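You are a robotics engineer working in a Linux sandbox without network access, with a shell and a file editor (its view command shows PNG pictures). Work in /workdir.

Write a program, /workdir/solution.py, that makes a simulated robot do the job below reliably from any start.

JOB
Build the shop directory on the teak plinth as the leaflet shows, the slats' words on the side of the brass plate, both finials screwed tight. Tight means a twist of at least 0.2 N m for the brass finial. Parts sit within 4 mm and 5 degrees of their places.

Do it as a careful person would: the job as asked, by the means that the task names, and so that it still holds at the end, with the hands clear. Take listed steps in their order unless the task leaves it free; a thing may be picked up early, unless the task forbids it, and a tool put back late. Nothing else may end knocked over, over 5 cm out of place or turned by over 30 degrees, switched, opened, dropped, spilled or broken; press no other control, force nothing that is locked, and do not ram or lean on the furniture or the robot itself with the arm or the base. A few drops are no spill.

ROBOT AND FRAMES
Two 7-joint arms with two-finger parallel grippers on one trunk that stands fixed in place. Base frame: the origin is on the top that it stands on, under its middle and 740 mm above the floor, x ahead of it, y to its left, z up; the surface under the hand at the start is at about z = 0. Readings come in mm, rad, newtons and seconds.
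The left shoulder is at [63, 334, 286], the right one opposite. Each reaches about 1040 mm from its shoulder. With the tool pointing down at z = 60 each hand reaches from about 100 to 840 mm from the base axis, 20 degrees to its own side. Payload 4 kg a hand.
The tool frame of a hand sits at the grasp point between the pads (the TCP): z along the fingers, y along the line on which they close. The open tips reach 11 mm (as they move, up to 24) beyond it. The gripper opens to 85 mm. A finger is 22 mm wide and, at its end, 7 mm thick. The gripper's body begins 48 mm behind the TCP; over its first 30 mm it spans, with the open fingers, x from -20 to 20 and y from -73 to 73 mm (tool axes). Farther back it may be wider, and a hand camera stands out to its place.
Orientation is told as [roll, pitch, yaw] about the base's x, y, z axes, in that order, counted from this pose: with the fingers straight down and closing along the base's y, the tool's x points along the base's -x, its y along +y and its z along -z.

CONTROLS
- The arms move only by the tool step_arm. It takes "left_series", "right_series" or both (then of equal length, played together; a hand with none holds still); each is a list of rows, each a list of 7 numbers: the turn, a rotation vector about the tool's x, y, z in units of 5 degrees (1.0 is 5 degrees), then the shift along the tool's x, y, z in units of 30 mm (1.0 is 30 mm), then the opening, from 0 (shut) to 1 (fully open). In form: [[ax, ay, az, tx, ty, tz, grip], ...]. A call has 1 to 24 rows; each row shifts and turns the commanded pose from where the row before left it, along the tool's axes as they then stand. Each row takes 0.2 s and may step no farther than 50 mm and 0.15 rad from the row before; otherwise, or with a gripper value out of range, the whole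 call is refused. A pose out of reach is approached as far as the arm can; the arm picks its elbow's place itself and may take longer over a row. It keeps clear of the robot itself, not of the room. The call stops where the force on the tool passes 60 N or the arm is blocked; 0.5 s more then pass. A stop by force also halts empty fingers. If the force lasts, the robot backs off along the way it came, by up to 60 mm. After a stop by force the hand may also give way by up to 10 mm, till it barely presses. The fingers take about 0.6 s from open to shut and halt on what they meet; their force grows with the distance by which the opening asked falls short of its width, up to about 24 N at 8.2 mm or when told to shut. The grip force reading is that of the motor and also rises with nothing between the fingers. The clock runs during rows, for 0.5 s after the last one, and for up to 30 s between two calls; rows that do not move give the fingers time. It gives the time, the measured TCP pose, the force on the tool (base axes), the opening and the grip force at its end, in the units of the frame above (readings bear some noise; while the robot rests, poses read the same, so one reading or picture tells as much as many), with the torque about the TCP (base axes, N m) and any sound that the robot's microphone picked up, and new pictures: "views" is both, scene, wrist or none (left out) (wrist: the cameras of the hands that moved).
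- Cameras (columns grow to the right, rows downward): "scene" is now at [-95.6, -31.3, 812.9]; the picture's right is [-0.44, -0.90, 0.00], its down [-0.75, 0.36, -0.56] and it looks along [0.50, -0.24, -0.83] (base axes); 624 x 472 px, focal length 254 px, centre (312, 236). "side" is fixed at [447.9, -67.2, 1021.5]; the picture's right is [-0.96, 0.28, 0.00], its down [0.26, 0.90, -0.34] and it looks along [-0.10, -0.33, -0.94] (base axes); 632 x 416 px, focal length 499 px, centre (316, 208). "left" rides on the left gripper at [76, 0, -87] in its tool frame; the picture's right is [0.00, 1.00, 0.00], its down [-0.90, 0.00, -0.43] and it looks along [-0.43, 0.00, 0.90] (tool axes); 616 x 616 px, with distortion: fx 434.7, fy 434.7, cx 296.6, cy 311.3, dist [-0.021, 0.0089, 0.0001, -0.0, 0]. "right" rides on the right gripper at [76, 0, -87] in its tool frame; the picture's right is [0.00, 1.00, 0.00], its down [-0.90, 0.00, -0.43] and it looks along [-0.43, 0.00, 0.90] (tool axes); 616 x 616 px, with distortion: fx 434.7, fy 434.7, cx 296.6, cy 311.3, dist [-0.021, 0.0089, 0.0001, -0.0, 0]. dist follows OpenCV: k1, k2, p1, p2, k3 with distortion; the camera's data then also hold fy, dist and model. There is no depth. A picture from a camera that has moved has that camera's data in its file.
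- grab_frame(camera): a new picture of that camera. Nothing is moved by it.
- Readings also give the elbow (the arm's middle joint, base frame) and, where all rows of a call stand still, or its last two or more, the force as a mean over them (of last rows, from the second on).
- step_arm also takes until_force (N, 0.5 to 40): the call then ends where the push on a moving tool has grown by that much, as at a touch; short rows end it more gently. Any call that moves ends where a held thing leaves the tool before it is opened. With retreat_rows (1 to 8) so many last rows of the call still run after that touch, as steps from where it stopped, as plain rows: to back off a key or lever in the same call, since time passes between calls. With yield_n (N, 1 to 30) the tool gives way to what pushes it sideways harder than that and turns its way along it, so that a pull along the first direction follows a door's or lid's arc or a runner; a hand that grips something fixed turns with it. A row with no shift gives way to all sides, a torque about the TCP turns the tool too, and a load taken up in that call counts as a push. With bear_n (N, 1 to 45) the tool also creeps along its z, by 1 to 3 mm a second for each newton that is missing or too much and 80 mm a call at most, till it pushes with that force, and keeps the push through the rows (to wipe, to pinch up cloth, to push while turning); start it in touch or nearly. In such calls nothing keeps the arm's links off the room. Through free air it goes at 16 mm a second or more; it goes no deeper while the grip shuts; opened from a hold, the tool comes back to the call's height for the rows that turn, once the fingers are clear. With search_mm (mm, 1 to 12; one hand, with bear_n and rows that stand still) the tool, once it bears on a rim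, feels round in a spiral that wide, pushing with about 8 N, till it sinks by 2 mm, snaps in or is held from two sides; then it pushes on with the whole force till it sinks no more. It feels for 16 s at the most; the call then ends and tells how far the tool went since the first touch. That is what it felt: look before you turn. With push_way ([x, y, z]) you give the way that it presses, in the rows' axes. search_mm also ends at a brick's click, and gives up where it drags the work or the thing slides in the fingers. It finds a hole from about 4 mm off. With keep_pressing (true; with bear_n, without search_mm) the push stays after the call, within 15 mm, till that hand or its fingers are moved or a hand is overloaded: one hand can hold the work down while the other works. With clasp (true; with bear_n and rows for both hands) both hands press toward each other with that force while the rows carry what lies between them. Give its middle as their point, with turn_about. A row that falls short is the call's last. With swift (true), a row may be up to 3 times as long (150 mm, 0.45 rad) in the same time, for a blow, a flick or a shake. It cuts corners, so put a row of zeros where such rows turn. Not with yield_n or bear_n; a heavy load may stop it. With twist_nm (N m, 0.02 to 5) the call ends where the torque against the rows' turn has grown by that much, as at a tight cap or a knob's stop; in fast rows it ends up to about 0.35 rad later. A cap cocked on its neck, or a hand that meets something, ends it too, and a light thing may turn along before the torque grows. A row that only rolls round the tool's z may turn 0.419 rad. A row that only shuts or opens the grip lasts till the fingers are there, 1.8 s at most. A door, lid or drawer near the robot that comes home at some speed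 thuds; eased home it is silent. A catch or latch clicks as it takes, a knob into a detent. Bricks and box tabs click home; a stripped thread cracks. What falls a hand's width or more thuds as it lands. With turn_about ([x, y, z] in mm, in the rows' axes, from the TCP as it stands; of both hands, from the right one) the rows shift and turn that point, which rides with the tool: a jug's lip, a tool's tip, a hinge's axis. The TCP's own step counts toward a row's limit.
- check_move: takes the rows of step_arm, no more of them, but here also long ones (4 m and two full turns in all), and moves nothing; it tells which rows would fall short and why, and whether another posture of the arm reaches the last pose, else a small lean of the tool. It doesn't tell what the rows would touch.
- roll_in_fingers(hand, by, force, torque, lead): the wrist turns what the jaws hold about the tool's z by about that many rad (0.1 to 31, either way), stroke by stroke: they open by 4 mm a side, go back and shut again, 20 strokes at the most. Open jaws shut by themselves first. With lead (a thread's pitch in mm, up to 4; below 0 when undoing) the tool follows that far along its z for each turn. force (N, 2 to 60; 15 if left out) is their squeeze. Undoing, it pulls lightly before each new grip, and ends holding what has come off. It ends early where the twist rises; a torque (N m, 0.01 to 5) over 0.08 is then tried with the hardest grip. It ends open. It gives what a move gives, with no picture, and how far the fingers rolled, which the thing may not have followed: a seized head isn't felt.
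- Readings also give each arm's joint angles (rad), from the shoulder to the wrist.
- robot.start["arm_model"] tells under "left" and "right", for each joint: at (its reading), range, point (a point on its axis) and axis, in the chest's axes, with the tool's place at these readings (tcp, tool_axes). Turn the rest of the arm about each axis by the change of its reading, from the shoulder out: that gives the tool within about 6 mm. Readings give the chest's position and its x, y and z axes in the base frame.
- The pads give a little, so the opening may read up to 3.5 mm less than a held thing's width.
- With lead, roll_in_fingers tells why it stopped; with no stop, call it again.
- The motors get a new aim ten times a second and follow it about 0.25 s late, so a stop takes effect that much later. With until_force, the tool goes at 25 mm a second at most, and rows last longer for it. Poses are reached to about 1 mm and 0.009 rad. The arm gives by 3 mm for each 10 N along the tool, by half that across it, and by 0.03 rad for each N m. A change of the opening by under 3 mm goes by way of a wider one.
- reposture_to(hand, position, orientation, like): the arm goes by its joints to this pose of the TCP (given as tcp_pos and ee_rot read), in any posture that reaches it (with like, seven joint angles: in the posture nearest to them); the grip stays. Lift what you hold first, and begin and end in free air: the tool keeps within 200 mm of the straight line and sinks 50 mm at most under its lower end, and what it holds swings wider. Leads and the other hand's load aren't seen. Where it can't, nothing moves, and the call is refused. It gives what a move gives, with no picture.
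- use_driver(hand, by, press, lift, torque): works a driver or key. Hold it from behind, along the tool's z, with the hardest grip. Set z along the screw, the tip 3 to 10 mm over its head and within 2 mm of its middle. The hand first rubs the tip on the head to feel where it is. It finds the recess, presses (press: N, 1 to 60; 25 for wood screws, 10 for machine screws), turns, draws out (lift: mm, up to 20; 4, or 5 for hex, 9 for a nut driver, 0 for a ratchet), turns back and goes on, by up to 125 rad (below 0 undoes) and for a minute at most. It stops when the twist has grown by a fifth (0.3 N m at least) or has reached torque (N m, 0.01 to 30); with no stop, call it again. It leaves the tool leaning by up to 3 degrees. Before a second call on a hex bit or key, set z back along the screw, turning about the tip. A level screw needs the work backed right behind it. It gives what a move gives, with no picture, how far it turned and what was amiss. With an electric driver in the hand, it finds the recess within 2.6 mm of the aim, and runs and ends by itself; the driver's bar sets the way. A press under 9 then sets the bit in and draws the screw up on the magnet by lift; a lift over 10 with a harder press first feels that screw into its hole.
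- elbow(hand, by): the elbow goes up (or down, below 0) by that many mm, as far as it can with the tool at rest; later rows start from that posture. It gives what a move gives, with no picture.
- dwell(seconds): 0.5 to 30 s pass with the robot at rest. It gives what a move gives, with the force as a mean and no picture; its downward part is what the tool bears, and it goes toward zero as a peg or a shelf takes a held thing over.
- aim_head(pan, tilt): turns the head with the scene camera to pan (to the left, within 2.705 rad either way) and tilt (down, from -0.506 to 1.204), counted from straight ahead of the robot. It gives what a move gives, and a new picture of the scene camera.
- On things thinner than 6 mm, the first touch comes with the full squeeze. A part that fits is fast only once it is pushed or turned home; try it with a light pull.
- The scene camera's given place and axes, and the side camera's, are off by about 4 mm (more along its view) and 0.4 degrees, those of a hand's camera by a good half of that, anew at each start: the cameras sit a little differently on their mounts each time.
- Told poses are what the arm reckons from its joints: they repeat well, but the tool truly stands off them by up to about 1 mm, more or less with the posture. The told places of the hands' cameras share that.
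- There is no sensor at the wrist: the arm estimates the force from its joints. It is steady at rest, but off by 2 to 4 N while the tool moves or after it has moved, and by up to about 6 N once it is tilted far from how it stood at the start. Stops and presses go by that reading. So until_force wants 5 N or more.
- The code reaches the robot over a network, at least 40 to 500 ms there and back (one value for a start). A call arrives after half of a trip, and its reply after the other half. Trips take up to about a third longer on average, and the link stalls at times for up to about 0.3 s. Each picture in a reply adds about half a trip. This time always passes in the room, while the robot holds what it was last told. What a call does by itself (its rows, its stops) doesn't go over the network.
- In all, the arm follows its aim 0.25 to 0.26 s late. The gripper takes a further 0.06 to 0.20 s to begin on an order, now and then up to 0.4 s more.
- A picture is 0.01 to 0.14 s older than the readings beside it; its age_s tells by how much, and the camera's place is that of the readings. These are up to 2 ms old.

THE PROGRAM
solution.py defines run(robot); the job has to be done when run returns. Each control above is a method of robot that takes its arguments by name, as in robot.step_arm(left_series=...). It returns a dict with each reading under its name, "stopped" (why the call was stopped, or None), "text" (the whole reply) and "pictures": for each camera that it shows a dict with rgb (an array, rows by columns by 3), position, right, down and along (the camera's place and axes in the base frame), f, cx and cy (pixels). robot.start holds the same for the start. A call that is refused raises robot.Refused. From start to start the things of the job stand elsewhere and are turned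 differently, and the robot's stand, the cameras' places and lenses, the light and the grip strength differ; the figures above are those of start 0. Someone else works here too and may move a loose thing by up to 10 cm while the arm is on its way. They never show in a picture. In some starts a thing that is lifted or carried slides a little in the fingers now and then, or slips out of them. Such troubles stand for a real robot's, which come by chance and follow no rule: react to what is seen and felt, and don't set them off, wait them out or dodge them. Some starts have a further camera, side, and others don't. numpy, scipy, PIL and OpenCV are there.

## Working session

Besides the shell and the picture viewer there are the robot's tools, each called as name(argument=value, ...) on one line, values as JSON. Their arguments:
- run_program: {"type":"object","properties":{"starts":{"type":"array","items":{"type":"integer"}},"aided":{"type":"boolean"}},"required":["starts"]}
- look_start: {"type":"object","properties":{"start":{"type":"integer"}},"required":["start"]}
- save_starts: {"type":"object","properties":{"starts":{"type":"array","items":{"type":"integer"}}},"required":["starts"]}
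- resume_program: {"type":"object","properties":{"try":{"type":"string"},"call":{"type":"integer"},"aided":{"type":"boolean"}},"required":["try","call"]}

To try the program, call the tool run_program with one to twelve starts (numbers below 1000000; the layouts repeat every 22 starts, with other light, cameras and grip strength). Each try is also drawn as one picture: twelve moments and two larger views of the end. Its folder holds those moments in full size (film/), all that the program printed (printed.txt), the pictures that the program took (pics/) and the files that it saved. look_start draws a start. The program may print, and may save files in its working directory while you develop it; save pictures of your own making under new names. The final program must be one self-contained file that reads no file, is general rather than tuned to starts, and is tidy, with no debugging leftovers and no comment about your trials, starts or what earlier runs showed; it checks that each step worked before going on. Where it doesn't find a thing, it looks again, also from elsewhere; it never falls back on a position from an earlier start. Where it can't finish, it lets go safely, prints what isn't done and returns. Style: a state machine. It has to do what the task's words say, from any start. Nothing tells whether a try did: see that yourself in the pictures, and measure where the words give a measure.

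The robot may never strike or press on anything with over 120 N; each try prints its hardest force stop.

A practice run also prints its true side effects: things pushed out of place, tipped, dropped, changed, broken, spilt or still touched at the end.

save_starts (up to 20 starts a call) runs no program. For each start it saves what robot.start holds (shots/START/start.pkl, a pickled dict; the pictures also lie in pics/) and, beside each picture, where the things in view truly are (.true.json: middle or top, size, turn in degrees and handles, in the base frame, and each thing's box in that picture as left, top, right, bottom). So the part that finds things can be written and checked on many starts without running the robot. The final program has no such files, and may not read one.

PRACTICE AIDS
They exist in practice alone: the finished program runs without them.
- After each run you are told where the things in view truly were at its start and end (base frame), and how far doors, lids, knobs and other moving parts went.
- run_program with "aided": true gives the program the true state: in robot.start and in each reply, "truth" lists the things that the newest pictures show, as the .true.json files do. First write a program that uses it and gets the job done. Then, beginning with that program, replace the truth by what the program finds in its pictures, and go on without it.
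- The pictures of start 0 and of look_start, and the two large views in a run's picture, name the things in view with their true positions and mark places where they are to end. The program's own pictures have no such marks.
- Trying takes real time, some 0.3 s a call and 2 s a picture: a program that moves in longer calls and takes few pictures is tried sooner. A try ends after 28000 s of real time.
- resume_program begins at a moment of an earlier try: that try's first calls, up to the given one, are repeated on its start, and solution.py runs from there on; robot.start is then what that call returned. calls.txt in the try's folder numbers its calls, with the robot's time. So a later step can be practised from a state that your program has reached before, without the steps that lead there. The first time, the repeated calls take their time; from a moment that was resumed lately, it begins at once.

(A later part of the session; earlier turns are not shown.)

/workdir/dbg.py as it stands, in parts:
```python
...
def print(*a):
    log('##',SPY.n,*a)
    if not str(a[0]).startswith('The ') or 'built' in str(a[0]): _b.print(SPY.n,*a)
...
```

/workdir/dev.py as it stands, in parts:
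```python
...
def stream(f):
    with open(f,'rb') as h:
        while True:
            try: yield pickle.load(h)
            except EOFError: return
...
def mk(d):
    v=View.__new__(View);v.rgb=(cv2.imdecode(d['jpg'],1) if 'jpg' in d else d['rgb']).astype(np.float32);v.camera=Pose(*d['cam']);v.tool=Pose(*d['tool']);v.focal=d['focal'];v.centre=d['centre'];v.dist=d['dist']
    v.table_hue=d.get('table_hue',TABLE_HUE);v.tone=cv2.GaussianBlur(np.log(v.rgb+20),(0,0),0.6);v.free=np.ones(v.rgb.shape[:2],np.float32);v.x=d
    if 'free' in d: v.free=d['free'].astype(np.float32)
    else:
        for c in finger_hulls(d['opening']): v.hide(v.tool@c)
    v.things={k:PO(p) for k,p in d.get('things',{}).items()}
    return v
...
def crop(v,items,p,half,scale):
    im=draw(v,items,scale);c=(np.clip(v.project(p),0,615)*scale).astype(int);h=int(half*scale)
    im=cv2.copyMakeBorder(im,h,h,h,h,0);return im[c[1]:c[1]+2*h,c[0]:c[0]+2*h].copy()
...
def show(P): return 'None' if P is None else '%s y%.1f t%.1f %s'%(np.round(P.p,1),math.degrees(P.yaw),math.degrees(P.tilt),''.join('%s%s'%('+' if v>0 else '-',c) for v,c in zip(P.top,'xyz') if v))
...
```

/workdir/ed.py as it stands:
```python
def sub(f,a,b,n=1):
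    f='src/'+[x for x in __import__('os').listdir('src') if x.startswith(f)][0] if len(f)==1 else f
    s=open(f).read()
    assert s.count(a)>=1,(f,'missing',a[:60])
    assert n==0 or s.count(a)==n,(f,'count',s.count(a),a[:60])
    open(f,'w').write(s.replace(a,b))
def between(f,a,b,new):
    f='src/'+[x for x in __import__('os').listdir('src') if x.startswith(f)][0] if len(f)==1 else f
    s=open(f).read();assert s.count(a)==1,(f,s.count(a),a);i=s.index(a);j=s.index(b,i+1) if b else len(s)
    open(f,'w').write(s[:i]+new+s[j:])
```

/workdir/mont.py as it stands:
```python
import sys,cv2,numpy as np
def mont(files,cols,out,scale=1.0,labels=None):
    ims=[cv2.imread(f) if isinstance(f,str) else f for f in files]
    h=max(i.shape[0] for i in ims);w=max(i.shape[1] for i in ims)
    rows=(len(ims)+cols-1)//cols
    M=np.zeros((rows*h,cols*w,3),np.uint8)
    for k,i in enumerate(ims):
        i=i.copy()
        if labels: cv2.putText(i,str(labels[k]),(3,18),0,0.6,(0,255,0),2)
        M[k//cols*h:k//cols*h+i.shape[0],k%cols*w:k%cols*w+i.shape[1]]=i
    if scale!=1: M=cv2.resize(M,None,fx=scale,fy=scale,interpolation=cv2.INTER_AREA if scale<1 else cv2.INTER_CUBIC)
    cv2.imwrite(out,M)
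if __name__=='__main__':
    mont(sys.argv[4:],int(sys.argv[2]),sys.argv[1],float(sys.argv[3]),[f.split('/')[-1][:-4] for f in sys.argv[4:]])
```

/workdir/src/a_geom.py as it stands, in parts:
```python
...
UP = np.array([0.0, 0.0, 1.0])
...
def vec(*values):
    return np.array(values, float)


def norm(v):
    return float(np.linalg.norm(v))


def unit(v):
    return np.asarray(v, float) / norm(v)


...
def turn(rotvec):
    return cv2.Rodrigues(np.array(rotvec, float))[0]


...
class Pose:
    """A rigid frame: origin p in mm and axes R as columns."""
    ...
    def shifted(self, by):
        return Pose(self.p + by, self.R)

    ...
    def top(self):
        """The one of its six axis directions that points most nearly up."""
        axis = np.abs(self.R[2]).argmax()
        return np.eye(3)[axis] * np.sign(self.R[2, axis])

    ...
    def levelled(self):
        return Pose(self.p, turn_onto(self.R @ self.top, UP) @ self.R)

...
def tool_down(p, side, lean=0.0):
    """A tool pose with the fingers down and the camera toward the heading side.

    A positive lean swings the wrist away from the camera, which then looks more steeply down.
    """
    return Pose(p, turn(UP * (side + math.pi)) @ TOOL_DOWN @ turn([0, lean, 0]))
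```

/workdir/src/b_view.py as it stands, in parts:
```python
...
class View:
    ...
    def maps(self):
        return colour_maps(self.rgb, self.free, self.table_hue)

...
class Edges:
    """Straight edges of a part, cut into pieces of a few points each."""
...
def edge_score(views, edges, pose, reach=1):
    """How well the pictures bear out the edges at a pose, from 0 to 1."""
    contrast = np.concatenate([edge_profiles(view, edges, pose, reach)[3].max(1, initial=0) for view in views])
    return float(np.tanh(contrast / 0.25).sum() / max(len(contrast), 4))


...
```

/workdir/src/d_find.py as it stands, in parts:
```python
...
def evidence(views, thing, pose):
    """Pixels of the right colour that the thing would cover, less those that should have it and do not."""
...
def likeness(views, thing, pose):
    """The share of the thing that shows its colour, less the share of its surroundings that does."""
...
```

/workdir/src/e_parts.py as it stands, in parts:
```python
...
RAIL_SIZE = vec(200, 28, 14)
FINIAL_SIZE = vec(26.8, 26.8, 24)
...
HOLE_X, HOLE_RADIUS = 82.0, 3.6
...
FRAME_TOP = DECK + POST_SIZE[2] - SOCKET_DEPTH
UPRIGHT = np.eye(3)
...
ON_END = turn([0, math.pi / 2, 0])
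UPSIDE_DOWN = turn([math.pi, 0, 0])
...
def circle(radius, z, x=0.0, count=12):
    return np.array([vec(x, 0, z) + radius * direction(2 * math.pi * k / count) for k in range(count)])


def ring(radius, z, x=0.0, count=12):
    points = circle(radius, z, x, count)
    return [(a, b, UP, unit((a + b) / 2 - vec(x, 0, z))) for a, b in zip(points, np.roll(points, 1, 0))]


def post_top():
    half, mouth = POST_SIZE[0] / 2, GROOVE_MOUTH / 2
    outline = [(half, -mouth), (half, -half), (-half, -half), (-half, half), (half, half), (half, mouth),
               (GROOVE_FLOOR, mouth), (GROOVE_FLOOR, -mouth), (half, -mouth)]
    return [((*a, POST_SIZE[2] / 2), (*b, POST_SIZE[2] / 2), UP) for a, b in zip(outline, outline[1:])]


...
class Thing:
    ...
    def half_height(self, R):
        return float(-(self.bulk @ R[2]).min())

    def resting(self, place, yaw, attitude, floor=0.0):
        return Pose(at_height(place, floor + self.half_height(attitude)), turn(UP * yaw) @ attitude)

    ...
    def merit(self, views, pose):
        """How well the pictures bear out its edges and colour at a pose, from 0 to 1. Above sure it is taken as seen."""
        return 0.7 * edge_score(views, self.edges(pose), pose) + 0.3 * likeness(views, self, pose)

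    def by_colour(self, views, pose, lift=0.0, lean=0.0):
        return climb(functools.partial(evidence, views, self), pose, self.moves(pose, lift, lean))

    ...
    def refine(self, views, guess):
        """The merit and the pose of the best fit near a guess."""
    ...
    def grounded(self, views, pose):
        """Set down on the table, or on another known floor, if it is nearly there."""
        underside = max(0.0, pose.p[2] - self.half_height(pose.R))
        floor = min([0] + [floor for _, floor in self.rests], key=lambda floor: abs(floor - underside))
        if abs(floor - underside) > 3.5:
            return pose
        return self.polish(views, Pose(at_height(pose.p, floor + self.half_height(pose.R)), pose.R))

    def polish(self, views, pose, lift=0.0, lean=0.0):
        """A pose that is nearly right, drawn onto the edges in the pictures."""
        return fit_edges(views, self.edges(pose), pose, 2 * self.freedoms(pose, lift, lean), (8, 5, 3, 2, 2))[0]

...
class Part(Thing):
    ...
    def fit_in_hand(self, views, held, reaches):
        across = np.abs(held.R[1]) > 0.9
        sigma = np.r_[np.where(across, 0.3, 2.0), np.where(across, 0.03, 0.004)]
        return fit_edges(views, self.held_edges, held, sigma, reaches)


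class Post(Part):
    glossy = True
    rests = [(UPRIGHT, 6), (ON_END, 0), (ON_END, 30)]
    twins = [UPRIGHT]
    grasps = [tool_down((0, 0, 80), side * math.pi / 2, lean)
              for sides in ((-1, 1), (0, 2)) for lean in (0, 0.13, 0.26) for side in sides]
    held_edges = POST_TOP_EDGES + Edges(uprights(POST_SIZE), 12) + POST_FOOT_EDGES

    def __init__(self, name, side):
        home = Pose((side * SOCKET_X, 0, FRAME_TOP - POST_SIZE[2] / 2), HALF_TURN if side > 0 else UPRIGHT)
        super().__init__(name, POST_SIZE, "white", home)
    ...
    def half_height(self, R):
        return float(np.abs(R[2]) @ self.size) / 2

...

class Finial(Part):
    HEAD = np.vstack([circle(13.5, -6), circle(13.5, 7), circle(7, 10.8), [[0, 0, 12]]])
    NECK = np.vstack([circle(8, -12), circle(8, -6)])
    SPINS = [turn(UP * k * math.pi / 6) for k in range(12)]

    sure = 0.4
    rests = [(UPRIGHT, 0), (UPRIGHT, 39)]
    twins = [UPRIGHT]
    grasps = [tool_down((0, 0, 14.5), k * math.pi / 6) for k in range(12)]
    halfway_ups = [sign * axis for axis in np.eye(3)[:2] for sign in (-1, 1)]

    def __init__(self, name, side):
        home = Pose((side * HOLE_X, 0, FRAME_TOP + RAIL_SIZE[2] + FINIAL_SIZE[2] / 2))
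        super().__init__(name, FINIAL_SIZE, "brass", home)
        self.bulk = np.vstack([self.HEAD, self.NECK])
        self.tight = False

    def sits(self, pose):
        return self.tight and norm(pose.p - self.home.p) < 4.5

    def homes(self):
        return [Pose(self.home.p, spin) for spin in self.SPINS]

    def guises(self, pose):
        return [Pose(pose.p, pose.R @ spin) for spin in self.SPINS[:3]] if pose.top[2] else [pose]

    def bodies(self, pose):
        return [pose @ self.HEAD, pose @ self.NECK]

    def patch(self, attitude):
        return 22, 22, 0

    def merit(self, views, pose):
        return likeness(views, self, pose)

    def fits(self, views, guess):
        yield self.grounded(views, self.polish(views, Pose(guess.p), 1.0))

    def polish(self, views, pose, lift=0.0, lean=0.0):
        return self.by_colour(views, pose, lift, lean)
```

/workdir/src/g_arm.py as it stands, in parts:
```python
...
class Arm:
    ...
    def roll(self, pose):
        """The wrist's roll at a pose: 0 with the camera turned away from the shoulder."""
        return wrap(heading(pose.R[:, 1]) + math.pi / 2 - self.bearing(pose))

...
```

```bash
cd /workdir && ls runs/014_start5/pics | head -40; sed -n 1,200p ex_railfin.py | grep -n "finial" | head -20; cat runs/014_start5/printed.txt | tail -30 | cut -c1-200; cat runs/014_start5/log.txt 2>/dev/null | tail -40 | cut -c1-220
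```

```text
311_right.json
311_right.png
314_right.json
314_right.png
316_right.json
316_right.png
317_right.json
317_right.png
323_right.json
323_right.png
325_right.json
325_right.png
327_right.json
327_right.png
329_right.json
329_right.png
331_right.json
331_right.png
333_right.json
333_right.png
335_right.json
335_right.png
340_right.json
340_right.png
347_right.json
347_right.png
349_right.json
349_right.png
351_right.json
351_right.png
353_right.json
353_right.png
360_right.json
360_right.png
367_right.json
367_right.png
371_right.json
371_right.png
381_right.json
381_right.png
41:    for f,sx in zip(robot.get('brass finial'),(-1,1)):
53:            r=robot.roll_in_fingers(hand='right',by=31,force=15,torque=0.3,lead=1.0);R.read(r);R.aim=R.pose;st('roll');print(r['time_s'],R.joints[6],[ (t['centre'],t['yaw'],t['tilt']) for t in robot.get('brass finial')])
   TEXT 61 fingers rolled: 6.51
   TEXT 61 strokes: 5
   TEXT 61 stopped: the twist at the wrist rose to the torque asked for
   STOP 61 the twist at the wrist rose to the torque asked for [342.2, -313.0, 238.7] [115.0, 68.3, 200.7]
   61 roll [ 342.2 -313.   238.7] short [0. 0. 0.] F [-0.3  0.4  0.2] T [-0.05 -0.02 -0.14] w 39.1
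725.8 -0.833 [([538.0, -533.0, 12.0], -42.0, 1), ([537.0, -533.0, 276.0], -42.0, 1), ([340.0, -315.0, 264.0], -42.0, 0), ([341.0, -315.0, 222.0], -62.0, 0), ([504.0, -587.0, 12.0], -24.0, 0)]
   70 shut [ 506.  -586.7   27.1] short [-0.   0.  -1.1] F [-0.1  0.9  0.6] T [-0.16 -0.14 -0.06] w 26.8
   73 shut [ 504.1 -586.9   26.4] short [ 0.1   0.04 -0.07] F [-0.5  1.9  0.7] T [-0.32 -0.18 -0.09] w 26.4
   STOP 75 stopped in row 8 (right hand): the held thing left the tool; the commanded pose is now the measured one [503.7, -587.1, 155.0] [115.0, 68.3, 200.6]
   79 touch stopped in row 6 (right hand): the force on the tool changed by as much as was asked; the commanded pose now lies on the row's line, as far along as the tool got [ 421.9 -457.7  244.3] short [0. 0. 0.] F [0. 
   TEXT 80 fingers rolled: 4.52
   TEXT 80 strokes: 4
   TEXT 80 stopped: it turns too hard, or the strokes slip, at about 0.07 N m
   STOP 80 it turns too hard, or the strokes slip, at about 0.07 N m [422.8, -457.2, 244.1] [115.0, 68.3, 200.7]
   80 roll [ 422.8 -457.2  244.1] short [0. 0. 0.] F [0.3 1.9 1. ] T [-0.2   0.09  0.01] w 12.7
798.1 -0.771 [([538.0, -533.0, 12.0], -42.0, 1), ([537.0, -533.0, 276.0], -42.0, 1), ([340.0, -315.0, 264.0], -42.0, 0), ([341.0, -315.0, 222.0], -62.0, 0), ([512.0, -582.0, 12.0], -29.0, 0)]
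   TEXT 81 fingers rolled: 0.0
   TEXT 81 strokes: 0
   TEXT 81 stopped: the jaws are shut, and hold nothing
   STOP 81 the jaws are shut, and hold nothing [422.8, -457.2, 244.2] [115.0, 68.3, 200.7]
   81 roll [ 422.8 -457.2  244.2] short [0. 0. 0.] F [0.1 1.3 1.3] T [-0.06 -0.03 -0.01] w 0.0
800.6 -0.771 [([538.0, -533.0, 12.0], -42.0, 1), ([537.0, -533.0, 276.0], -42.0, 1), ([340.0, -315.0, 264.0], -42.0, 0), ([341.0, -315.0, 222.0], -62.0, 0), ([512.0, -582.0, 12.0], -29.0, 0)]
   TEXT 82 fingers rolled: 0.0
   TEXT 82 strokes: 0
   TEXT 82 stopped: the jaws are shut, and hold nothing
   STOP 82 the jaws are shut, and hold nothing [422.8, -457.2, 244.2] [115.0, 68.3, 200.7]
   82 roll [ 422.8 -457.2  244.2] short [0. 0. 0.] F [0.1 1.5 1.7] T [-0.1   0.   -0.02] w 0.0
802.8 -0.771 [([538.0, -533.0, 12.0], -42.0, 1), ([537.0, -533.0, 276.0], -42.0, 1), ([340.0, -315.0, 264.0], -42.0, 0), ([341.0, -315.0, 222.0], -62.0, 0), ([512.0, -582.0, 12.0], -29.0, 0)]
   TEXT 83 fingers rolled: 0.0
   TEXT 83 strokes: 0
   TEXT 83 stopped: the jaws are shut, and hold nothing
   STOP 83 the jaws are shut, and hold nothing [422.8, -457.2, 244.2] [115.0, 68.3, 200.7]
   83 roll [ 422.8 -457.2  244.2] short [0. 0. 0.] F [0.  1.4 1.4] T [-0.1  -0.04 -0.03] w 0.0
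805.0 -0.771 [([538.0, -533.0, 12.0], -42.0, 1), ([537.0, -533.0, 276.0], -42.0, 1), ([340.0, -315.0, 264.0], -42.0, 0), ([341.0, -315.0, 222.0], -62.0, 0), ([512.0, -582.0, 12.0], -29.0, 0)]
   TEXT 84 fingers rolled: 0.0
   TEXT 84 strokes: 0
   TEXT 84 stopped: the jaws are shut, and hold nothing
   STOP 84 the jaws are shut, and hold nothing [422.8, -457.2, 244.2] [115.0, 68.3, 200.7]
   84 roll [ 422.8 -457.2  244.2] short [0. 0. 0.] F [0.  1.  1.5] T [-0.07 -0.02 -0.03] w 0.0
807.3 -0.771 [([538.0, -533.0, 12.0], -42.0, 1), ([537.0, -533.0, 276.0], -42.0, 1), ([340.0, -315.0, 264.0], -42.0, 0), ([341.0, -315.0, 222.0], -62.0, 0), ([512.0, -582.0, 12.0], -29.0, 0)]
```

```bash
cd /workdir && sed -n 38,60p ex_railfin.py | cut -c1-260; grep -v TEXT runs/014_start5/log.txt | cut -c1-60,150-260 | sed -n 1,22p; echo; grep -v TEXT runs/015_start7/log.txt | cut -c1-50,170-250 | head -40; python mont.py tmp/a.png 3 0.7 runs/014_start5/pics/{323,325,327,329,331,333}_right.png
```

```text
    r=R.push(h.shifted(-UP*29),until_force=10);st('down');inhand('down')
    R.set_opening(48);up(R,330,stride=20);R.set_opening(86)
    print('RAIL DONE',robot.n)
    for f,sx in zip(robot.get('brass finial'),(-1,1)):
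        f=tpose(f,24)
        R.move(tool_down(at_height(f.p,330),pl.yaw),swing=True);R.move(tool_down(at_height(f.p,80),pl.yaw),settle=1)
        keep('fin%d'%sx,R.look(),f=f)
        for yaw in(pl.yaw+D(90),pl.yaw):
            R.set_opening(44);R.move(tool_down(at_height(f.p,26.5),yaw),stride=20,settle=1);R.set_opening(0);st('shut')
        keep('fingrip%d'%sx,R.look(),f=f)
        up(R,290,stride=25)
        stud=mid@vec(sx*82,0,23)
        h=tool_down(stud+UP*(26.5+3),pl.yaw);R.move(h.shifted(UP*30),swing=True,stride=25);R.move(h,stride=10,settle=1);keep('finheld%d'%sx,R.look())
        r=R.push(h.shifted(-UP*10),until_force=6,stride=2);st('touch %s'%r)
        for i in range(5):
            r=robot.roll_in_fingers(hand='right',by=31,force=15,torque=0.3,lead=1.0);R.read(r);R.aim=R.pose;st('roll');print(r['time_s'],R.joints[6],[ (t['centre'],t['yaw'],t['tilt']) for t in robot.get('brass finial')])
            if 'twist' in r['text'] or 'tight' in r['text']: break
        R.grip=R.opening/FULL_OPENING;up(R,330);R.set_opening(86);keep('findone%d'%sx,R.look())
dict_keys(['stopped', 'text', 'time_s', 'left_tcp_pos', 'lef', 'left_joint angles', 'left_elbow', 'right_tcp_pos', 'right_ee_rot', 'right_contact_force', 'right_wrist_torq
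tops [-79.26   0.72 158.04] rv[ 0.    0.   -0.04] 0.96875
tops [ 78.29   0.25 157.9 ] rv[  0.     0.   179.86] 1.0
wobble 0 [0.14 0.04 1.  ] [ 78.68   0.8  157.99] 0.708333333
wobble 2 [-0.42  0.47  0.5 ] [ 78.64   0.8  157.99] 0.684210
wobble 3 [-0.82  0.59  0.5 ] [ 79.17   0.65 157.97] 0.736842
wobble 4 [-1.22 -0.11  0.  ] [ 80.32   0.68 157.96] 0.684210
wobble 5 [-1.76 -0.25 -0.7 ] [ 81.19   0.7  157.95] 0.684210
wobble 6 [-3.45  0.03  0.2 ] [ 80.6    0.18 157.96] 0.631578
wobble 0 [-0.1   0.63  0.5 ] [ 78.37   0.78 157.98] 0.772727
rail [ 414.66 -684.38   13.47] rv[  0.     0.   -61.61] 1.0
   31 shut [ 414.6 -684.    26. ] short [-0.01  0.27  0.03] 
held [ 0.39  0.1  12.53] rv[-179.89   -0.16    0.18] [ 1.01 
hover [ 1.01 -0.04 13.6 ] rv[-179.89   -0.12    0.26] [ 1.01
   37 in [ 380.9 -385.7  241.8] short [ 0.22 -0.2   0.2 ] F 
in [ 1.01 -0.03 13.73] rv[-179.89   -0.11    0.36] [ 1.03 -0
   39 down [ 381.5 -385.7  224.3] short [ 0.82 -0.2   2.7 ] 
down [ 1.03 -0.03 13.78] rv[-179.88   -0.1     0.4 ] [-0.17 
RAIL DONE 43
   49 shut [ 537.4 -533.5   28. ] short [ 0.31 -0.35  1.14] 
   52 shut [ 537.7 -533.7   27.6] short [ 0.49 -0.52  0.83] 
   58 touch stopped in row 6 (right hand): the force on the ar along as the tool got [ 339.8 -315.5  243.5] short [0. 0. 0.] F [-0.9  0.1  0.9] T [ 0.   -0.19  0.12] w 26.

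0 {'centre': [281.0, -230.0, 12.0], 'size': [27.0,
1 {'centre': [290.0, -319.0, 13.0], 'size': [27.0,
   STOP 35 stopped in row 4 (right hand): the held
2 {'centre': [292.0, -316.0, 13.0], 'size': [27.0,
   STOP 48 stopped in row 2 (right hand): the held
3 {'centre': [317.0, -287.0, 13.0], 'size': [27.0,
4 {'centre': [273.0, -227.0, 12.0], 'size': [27.0,
5 {'centre': [237.0, -287.0, 13.0], 'size': [27.0,
empty
6 {'centre': [237.0, -287.0, 13.0], 'size': [27.0,
empty
7 {'centre': [237.0, -287.0, 13.0], 'size': [27.0,
empty
8 {'centre': [237.0, -287.0, 13.0], 'size': [27.0,
```

View /workdir/tmp/a.png

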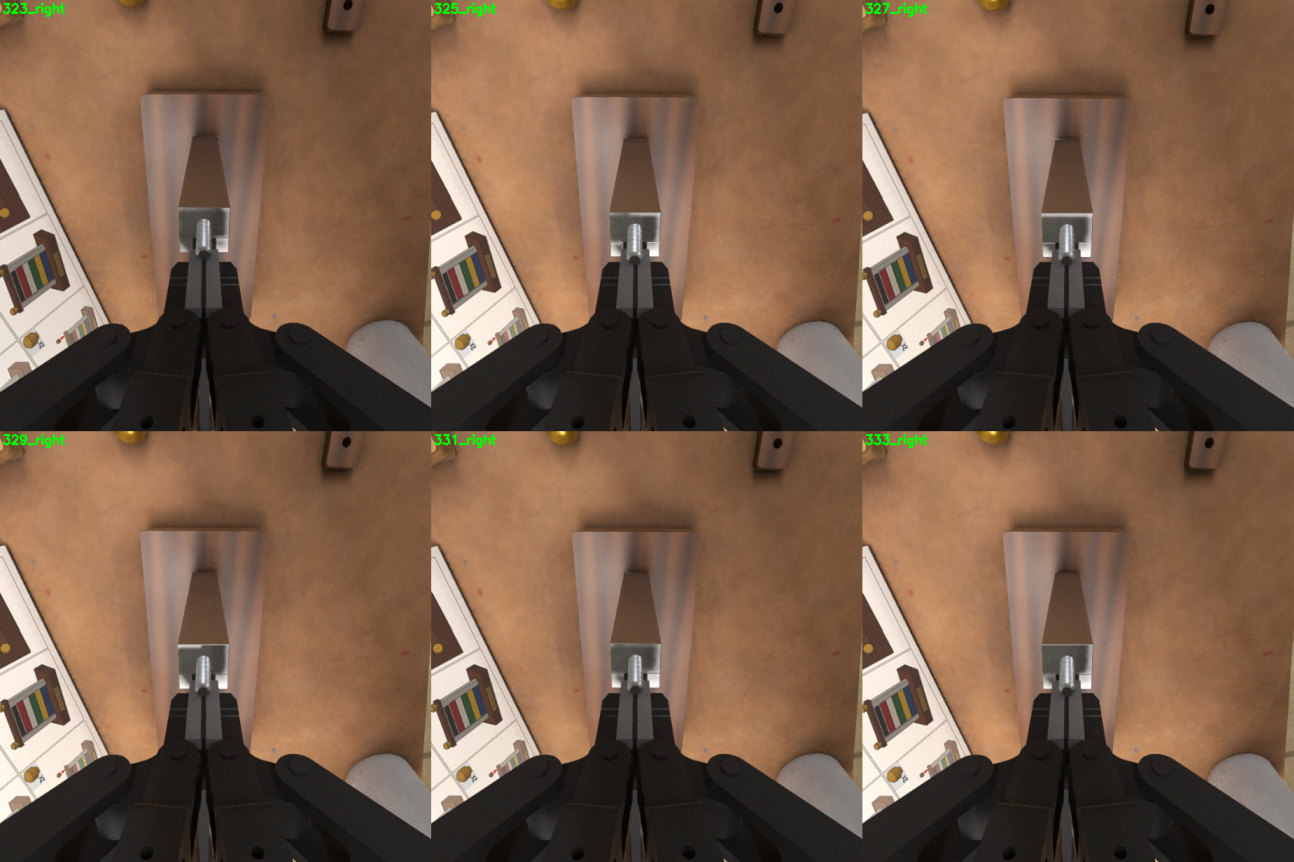

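```bash
cd /workdir && python mont.py tmp/a.png 2 1 runs/014_start5/pics/{360,367,371,381}_right.png; ls runs/014_start5/pics | tail -12 | tr '\n' ' '
```

```text
371_right.json 371_right.png 381_right.json 381_right.png 384_right.json 384_right.png 391_right.json 391_right.png 395_right.json 395_right.png 405_right.json 405_right.png 
```

View /workdir/tmp/a.png

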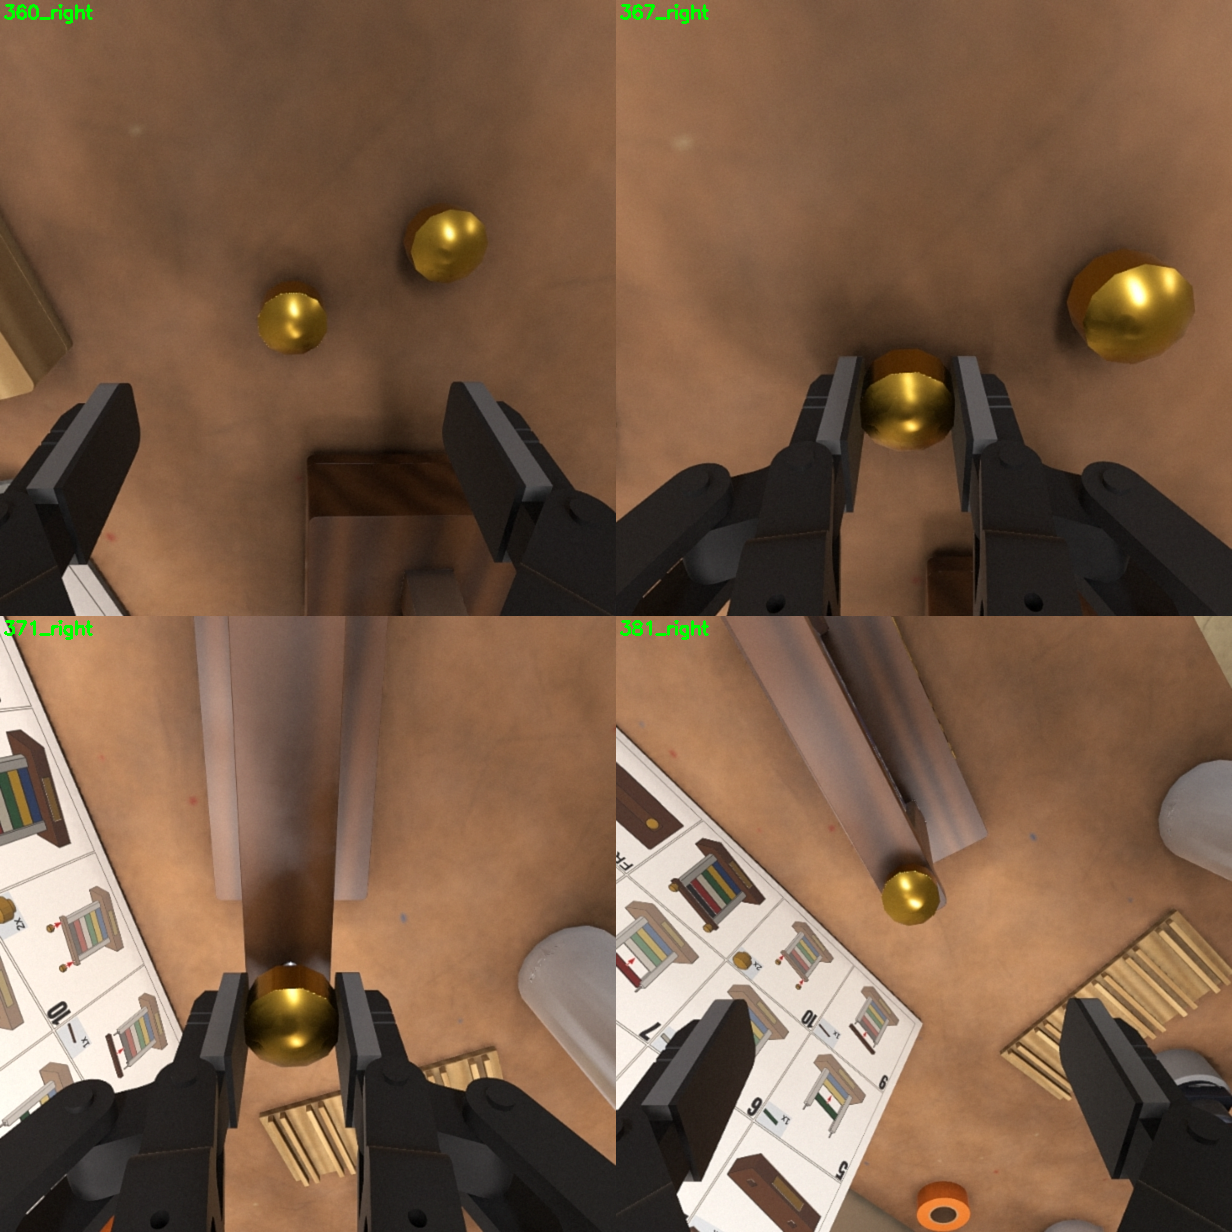

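```bash
cd /workdir && cat > t18.py <<'E'
from dev import *
d=list(stream('runs/015_start7/views.pkl'))
d=d[0] if len(d)==1 else d
print(type(d),len(d));x=d[0] if isinstance(d,list) else list(d.values())[0]
print({k:(type(v).__name__) for k,v in x.items()})
for x in (d if isinstance(d,list) else d.values()): print({k:v for k,v in x.items() if k not in('rgb','free','cam','tool','focal','centre','dist','jpg')})
E
python t18.py | cut -c1-260 | head -40
```

```text
<class 'dict'> 18
{'rgb': 'ndarray', 'cam': 'tuple', 'tool': 'tuple', 'focal': 'ndarray', 'centre': 'ndarray', 'dist': 'ndarray', 'free': 'ndarray', 'table_hue': 'ndarray', 'f': 'tuple'}
{'table_hue': array([ 0.31, -0.32]), 'f': (array([ 281., -230.,   12.]), array([[ 0.77,  0.64,  0.  ],
       [-0.64,  0.77,  0.  ],
       [ 0.  ,  0.  ,  1.  ]]))}
{'table_hue': array([ 0.31, -0.32]), 'f': (array([ 281., -230.,   12.]), array([[ 0.77,  0.64,  0.  ],
       [-0.64,  0.77,  0.  ],
       [ 0.  ,  0.  ,  1.  ]]))}
{'table_hue': array([ 0.31, -0.32]), 'f': (array([ 290., -319.,   12.]), array([[-0.63,  0.78,  0.  ],
       [-0.78, -0.63,  0.  ],
       [ 0.  ,  0.  ,  1.  ]]))}
{'table_hue': array([ 0.31, -0.32]), 'f': (array([ 290., -319.,   12.]), array([[-0.63,  0.78,  0.  ],
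       [-0.78, -0.63,  0.  ],
       [ 0.  ,  0.  ,  1.  ]]))}
{'table_hue': array([ 0.31, -0.32]), 'f': (array([ 292., -316.,   12.]), array([[-0.54,  0.84,  0.  ],
       [-0.84, -0.54,  0.  ],
       [ 0.  ,  0.  ,  1.  ]]))}
{'table_hue': array([ 0.31, -0.32]), 'f': (array([ 292., -316.,   12.]), array([[-0.54,  0.84,  0.  ],
       [-0.84, -0.54,  0.  ],
       [ 0.  ,  0.  ,  1.  ]]))}
{'table_hue': array([ 0.31, -0.32]), 'f': (array([ 317., -287.,   12.]), array([[ 0.74, -0.67,  0.  ],
       [ 0.67,  0.74,  0.  ],
       [ 0.  ,  0.  ,  1.  ]]))}
{'table_hue': array([ 0.31, -0.32]), 'f': (array([ 317., -287.,   12.]), array([[ 0.74, -0.67,  0.  ],
       [ 0.67,  0.74,  0.  ],
       [ 0.  ,  0.  ,  1.  ]]))}
{'table_hue': array([ 0.31, -0.32]), 'f': (array([ 273., -227.,   12.]), array([[ 0.41, -0.91,  0.  ],
       [ 0.91,  0.41,  0.  ],
       [ 0.  ,  0.  ,  1.  ]]))}
{'table_hue': array([ 0.31, -0.32]), 'f': (array([ 273., -227.,   12.]), array([[ 0.41, -0.91,  0.  ],
       [ 0.91,  0.41,  0.  ],
       [ 0.  ,  0.  ,  1.  ]]))}
{'table_hue': array([ 0.31, -0.32]), 'f': (array([ 237., -287.,   12.]), array([[-0.97, -0.26,  0.  ],
       [ 0.26, -0.97,  0.  ],
       [ 0.  ,  0.  ,  1.  ]]))}
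{'table_hue': array([ 0.31, -0.32]), 'f': (array([ 237., -287.,   12.]), array([[-0.97, -0.26,  0.  ],
       [ 0.26, -0.97,  0.  ],
       [ 0.  ,  0.  ,  1.  ]]))}
{'table_hue': array([ 0.31, -0.32]), 'f': (array([ 237., -287.,   12.]), array([[-0.97, -0.26,  0.  ],
       [ 0.26, -0.97,  0.  ],
```

```bash
cd /workdir && cat > t18.py <<'E'
from dev import *
d=list(stream('runs/015_start7/views.pkl'))[0]
ims=[]
for k,x in list(d.items())[:12]:
    v=mk(x);ims.append(crop(v,[],x['f'][0],55,3));print(k,v.camera.p-x['f'][0],end='; ')
mont(ims,4,'tmp/a.png',1,list(d)[:12])
E
python t18.py; grep "centre" runs/015_start7/log.txt | cut -c1-150 | head -6
```

```text
top0 [ 16.53 -16.7  143.59]; obl0 [ 73.07 -72.95  80.13]; top1 [ 19.93 -11.01 170.29]; obl1 [ 72.08 -72.84  79.84]; top2 [ 20.92 -13.81 157.  ]; obl2 [ 71.48 -73.33  81.02]; top3 [ 15.54 -16.69 144.9 ]; obl3 [ 71.37 -72.85  80.74]; top4 [ 16.23 -16.4  144.79]; obl4 [ 72.36 -71.75  80.42]; top5 [ 33.73  -9.7  200.3 ]; obl5 [ 72.67 -73.45  79.93]; 0 {'centre': [281.0, -230.0, 12.0], 'size': [27.0, 27.0, 24.0], 'yaw': -40.0, 'tilt': 0, 'foot_top_z': [0.0, 24.0]}
1 {'centre': [290.0, -319.0, 13.0], 'size': [27.0, 27.0, 24.0], 'yaw': -129.0, 'tilt': 90, 'foot_top_z': [-4.0, 31.0]}
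2 {'centre': [292.0, -316.0, 13.0], 'size': [27.0, 27.0, 24.0], 'yaw': -123.0, 'tilt': 85, 'foot_top_z': [-6.0, 32.0]}
3 {'centre': [317.0, -287.0, 13.0], 'size': [27.0, 27.0, 24.0], 'yaw': 42.0, 'tilt': 89, 'foot_top_z': [-5.0, 32.0]}
4 {'centre': [273.0, -227.0, 12.0], 'size': [27.0, 27.0, 24.0], 'yaw': 66.0, 'tilt': 180, 'foot_top_z': [0.0, 24.0]}
5 {'centre': [237.0, -287.0, 13.0], 'size': [27.0, 27.0, 24.0], 'yaw': 165.0, 'tilt': 85, 'foot_top_z': [-6.0, 32.0]}
```

View /workdir/tmp/a.png

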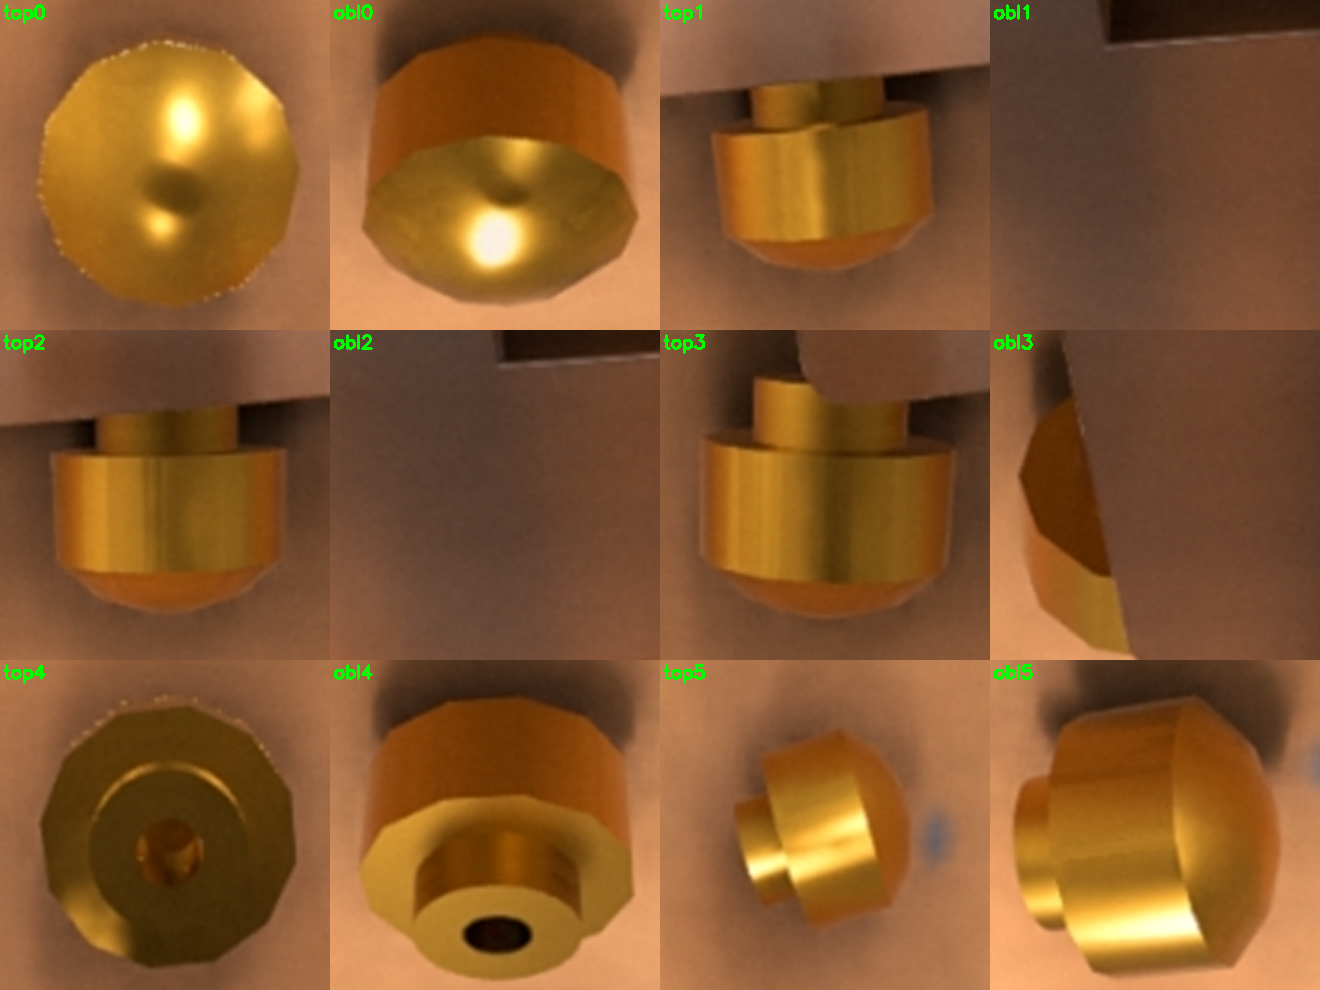

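```bash
cd /workdir && python - <<'E'
from ed import *
between('e','def ring(','def post_top','''def ring(radius, z, x=0.0, face=UP, count=12):
    points = circle(radius, z, x, count)
    return [(a, b, face, unit((a + b) / 2 - vec(x, 0, z))) for a, b in zip(points, np.roll(points, 1, 0))]


''')
between('e','class Finial(Part):',None,'''class Finial(Part):
    HEAD = np.vstack([circle(13.5, -6), circle(13.5, 7), circle(7, 10.8), [[0, 0, 12]]])
    NECK = np.vstack([circle(8, -12), circle(8, -6)])
    NECK_EDGES = Edges(ring(8, -12, face=-UP, count=16) + [edge[:3] for edge in ring(3.5, -12, face=-UP)])
    SPINS = [turn(UP * k * math.pi / 6) for k in range(12)]

    sure = 0.6
    rests = [(UPRIGHT, 0), (UPRIGHT, 39)]
    twins = [UPRIGHT]
    grasps = [tool_down((0, 0, 14.5), k * math.pi / 6) for k in range(12)]
    halfway_ups = [sign * axis for axis in np.eye(3)[:2] for sign in (-1, 1)]
    held_edges = Edges(ring(13.5, 7, count=24) + ring(13.5, -6, face=-UP, count=24))

    def __init__(self, name, side):
        home = Pose((side * HOLE_X, 0, FRAME_TOP + RAIL_SIZE[2] + FINIAL_SIZE[2] / 2))
        super().__init__(name, FINIAL_SIZE, "brass", home)
        self.bulk = np.vstack([self.HEAD, self.NECK])
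        self.tight = False

    def sits(self, pose):
        return self.tight and norm(pose.p - self.home.p) < 4

    def homes(self):
        return [Pose(self.home.p, spin) for spin in self.SPINS]

    def guises(self, pose):
        return [Pose(pose.p, pose.R @ spin) for spin in self.SPINS[:3]] if pose.top[2] else [pose]

    def bodies(self, pose):
        return [pose @ self.HEAD, pose @ self.NECK]

    def patch(self, attitude):
        return 22, 22, 0

    def edges(self, pose):
        return self.held_edges if pose.top[2] > 0 else self.held_edges + self.NECK_EDGES

    def merit(self, views, pose):
        """From above, only the want of a neck and a bore tells its dome from its underside."""
        neck = edge_score(views, self.NECK_EDGES, pose @ Pose(R=UPSIDE_DOWN), 3) if pose.top[2] > 0 else 0
        return super().merit(views, pose) - max(0, neck - 0.7)

    def fits(self, views, guess):
        yield self.polish(views, guess.levelled())
        middle = self.by_colour(views, Pose(guess.p), 1).p
        for attitude in (UPRIGHT, UPSIDE_DOWN, *(spin @ ON_END for spin in self.SPINS)):
            yield self.grounded(views, self.polish(views, self.by_colour(views, Pose(middle, attitude)), 1))

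    def in_hand(self, views, held):
        slides = [held.shifted(vec(x, 0, z)) for x in np.arange(-2, 2.5) for z in np.arange(-2, 10)]
        best = max(slides, key=lambda pose: edge_score(views, self.held_edges, pose) - 0.02 * abs(pose.p - held.p)[0])
        return self.fit_in_hand(views, best, (4, 3, 2, 2))
''')
sub('e','''taken as seen."""
''','''taken as seen."""
        if pose.p[2] < self.half_height(pose.R) - 3:
            return 0.0
''')
sub('e','''class Post(Part):
''','''class Post(Part):
    sure = 0.73
''')
E
cat > t18.py <<'E'
from dev import *
d=list(stream('runs/015_start7/views.pkl'))[0]
ims=[];f=Finial('f',1)
for k in range(6):
    vs=[mk(d[n+str(k)]) for n in('top','obl')];g=Pose(d['top%d'%k]['f'][0]+vec(2,-2,0))
    if k in(1,2,3): vs=vs[:1]
    t0=time.time();print(k,' '.join('%.2f'%f.merit(vs,P) for P in f.fits(vs,g)),'%.1fs'%(time.time()-t0))
    m,P=f.refine(vs,g);print('  ',round(m,2),show(P),P.p-d['top%d'%k]['f'][0],'L%.2f'%likeness(vs,f,P),'neck',edge_score(vs,f.NECK_EDGES,P@Pose(R=UPSIDE_DOWN),3))
    ims+=[crop(v,[(f.edges(P),P)],P.p,55,3) for v in vs]
mont(ims,5,'tmp/a.png',.8)
E
python t18.py
```

```text
0 0.90 0.90 0.75 0.62 0.64 0.61 0.61 0.61 0.61 0.61 0.61 0.64 0.64 0.64 0.64 1.1s
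   0.9 [ 280.8 -230.    12. ] y0.2 t0.0 +z [-0.17  0.04  0.  ] L0.93 neck 0.6063264012336731
1 0.62 0.62 0.60 0.70 0.70 0.70 0.76 0.76 0.76 0.76 0.76 0.70 0.70 0.70 0.70 0.6s
   0.76 [ 289.  -317.3   13.5] y90.0 t0.0 -x [-0.98  1.74  1.5 ] L0.84 neck 0.24390992522239685
2 0.57 0.60 0.56 0.59 0.58 0.58 0.67 0.72 0.67 0.66 0.73 0.45 0.58 0.58 0.58 0.5s
   0.72 [ 289.3 -315.8   13.5] y120.0 t0.0 -x [-2.68  0.16  1.5 ] L0.80 neck 0.21267828345298767
3 0.58 0.58 0.55 0.64 0.64 0.53 0.54 0.71 0.70 0.70 0.55 0.53 0.64 0.57 0.64 0.6s
   0.71 [ 316.9 -285.1   13.5] y120.0 t0.0 -x [-0.07  1.86  1.5 ] L0.83 neck 0.196229487657547
4 0.74 0.79 0.91 0.70 0.70 0.67 0.67 0.67 0.67 0.67 0.68 0.70 0.68 0.70 0.68 1.1s
   0.91 [ 272.3 -226.5   12. ] y6.6 t0.0 -z [-0.68  0.46  0.  ] L0.96 neck 0.8854761123657227
5 0.57 0.63 0.74 0.69 0.69 0.75 0.72 0.65 0.65 0.66 0.72 0.72 0.72 0.72 0.69 1.1s
   0.74 [ 237.1 -286.1   12. ] y-25.4 t0.0 -z [0.1  0.87 0.  ] L0.84 neck 0.7336267828941345
```

View /workdir/tmp/a.png

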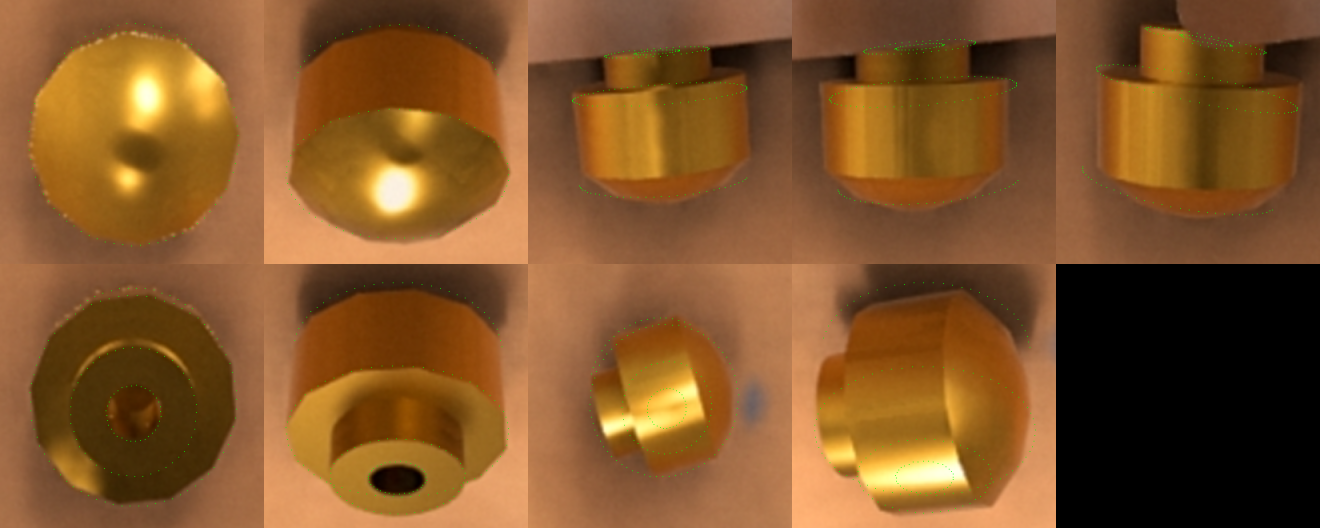

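```bash
cd /workdir && cat > t19.py <<'E'
from dev import *
d=list(stream('runs/015_start7/views.pkl'))[0]
ims=[];f=Finial('f',1)
def shape(r,z0,z1,rn):
    f.HEAD=np.vstack([circle(r,z0,count=24),circle(r,z1,count=24),circle(7,10.8),[[0,0,12]]]);f.NECK=np.vstack([circle(rn,-12),circle(rn,z0)])
for k in range(6):
    vs=[mk(d[n+str(k)]) for n in('top','obl')];g=Pose(d['top%d'%k]['f'][0]+vec(2,-2,0))
    if k in(1,2,3): vs=vs[:1]
    shape(13.3,-5.5,7,8)
    mid=f.by_colour(vs,g,0).p;res=[]
    for A in (UPRIGHT,UPSIDE_DOWN,*(s@ON_END for s in f.SPINS)):
        P=f.by_colour(vs,f.resting(mid,0,A));res.append((evidence(vs,f,P),edge_score(vs,f.edges(P),P),P))
    top=max(r[0] for r in res)
    print(k,' '.join('%.2f/%.2f'%(r[0]/top,r[1]) for r in res))
    P=max(res,key=lambda r:r[0])[2];print('  ',show(P))
    for v in vs:
        c=crop(v,[(f.edges(P),P)],P.p,55,2);v.rgb=np.repeat(v.maps['brass'][...,None]*255,3,2);ims+=[c,crop(v,[],P.p,55,2)]
mont(ims,6,'tmp/a.png',1)
E
python t19.py
```

```text
0 1.00/0.89 0.98/0.71 0.93/0.53 0.93/0.54 0.90/0.52 0.89/0.53 0.90/0.53 0.90/0.52 0.90/0.51 0.89/0.53 0.93/0.55 0.93/0.54 0.93/0.55 0.93/0.54
   [ 280.8 -230.    12. ] y1.6 t0.0 +z
1 0.94/0.49 0.95/0.43 0.96/0.43 0.96/0.45 0.99/0.63 0.97/0.43 0.97/0.45 1.00/0.53 1.00/0.50 1.00/0.51 0.96/0.41 0.96/0.42 0.96/0.42 0.99/0.64
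   [ 290.4 -318.6   13.5] y150.0 t0.0 -x
2 0.93/0.45 0.94/0.42 0.96/0.39 0.96/0.39 0.97/0.39 1.00/0.47 1.00/0.46 1.00/0.46 0.97/0.51 0.97/0.51 0.96/0.37 0.98/0.59 0.96/0.38 0.98/0.52
   [ 291.9 -316.    13.5] y150.0 t0.0 -x
3 0.93/0.49 0.94/0.43 0.93/0.38 0.93/0.37 0.94/0.50 0.94/0.48 1.00/0.58 1.00/0.59 0.94/0.45 0.94/0.50 0.96/0.43 0.96/0.45 0.96/0.44 0.96/0.44
   [ 317.3 -287.    13.5] y150.0 t0.0 -x
4 0.98/0.92 1.00/0.87 0.95/0.60 0.95/0.60 0.90/0.54 0.92/0.58 0.91/0.57 0.92/0.58 0.92/0.59 0.92/0.59 0.95/0.61 0.95/0.60 0.95/0.62 0.95/0.61
   [ 272.1 -226.3   12. ] y-1.3 t0.0 -z
5 0.94/0.68 0.94/0.69 0.95/0.59 0.95/0.57 0.93/0.57 0.93/0.57 0.93/0.57 0.93/0.55 0.94/0.61 1.00/0.71 1.00/0.70 1.00/0.71 1.00/0.71 0.95/0.59
   [ 237.  -286.5   13.5] y-60.0 t0.0 -x
```

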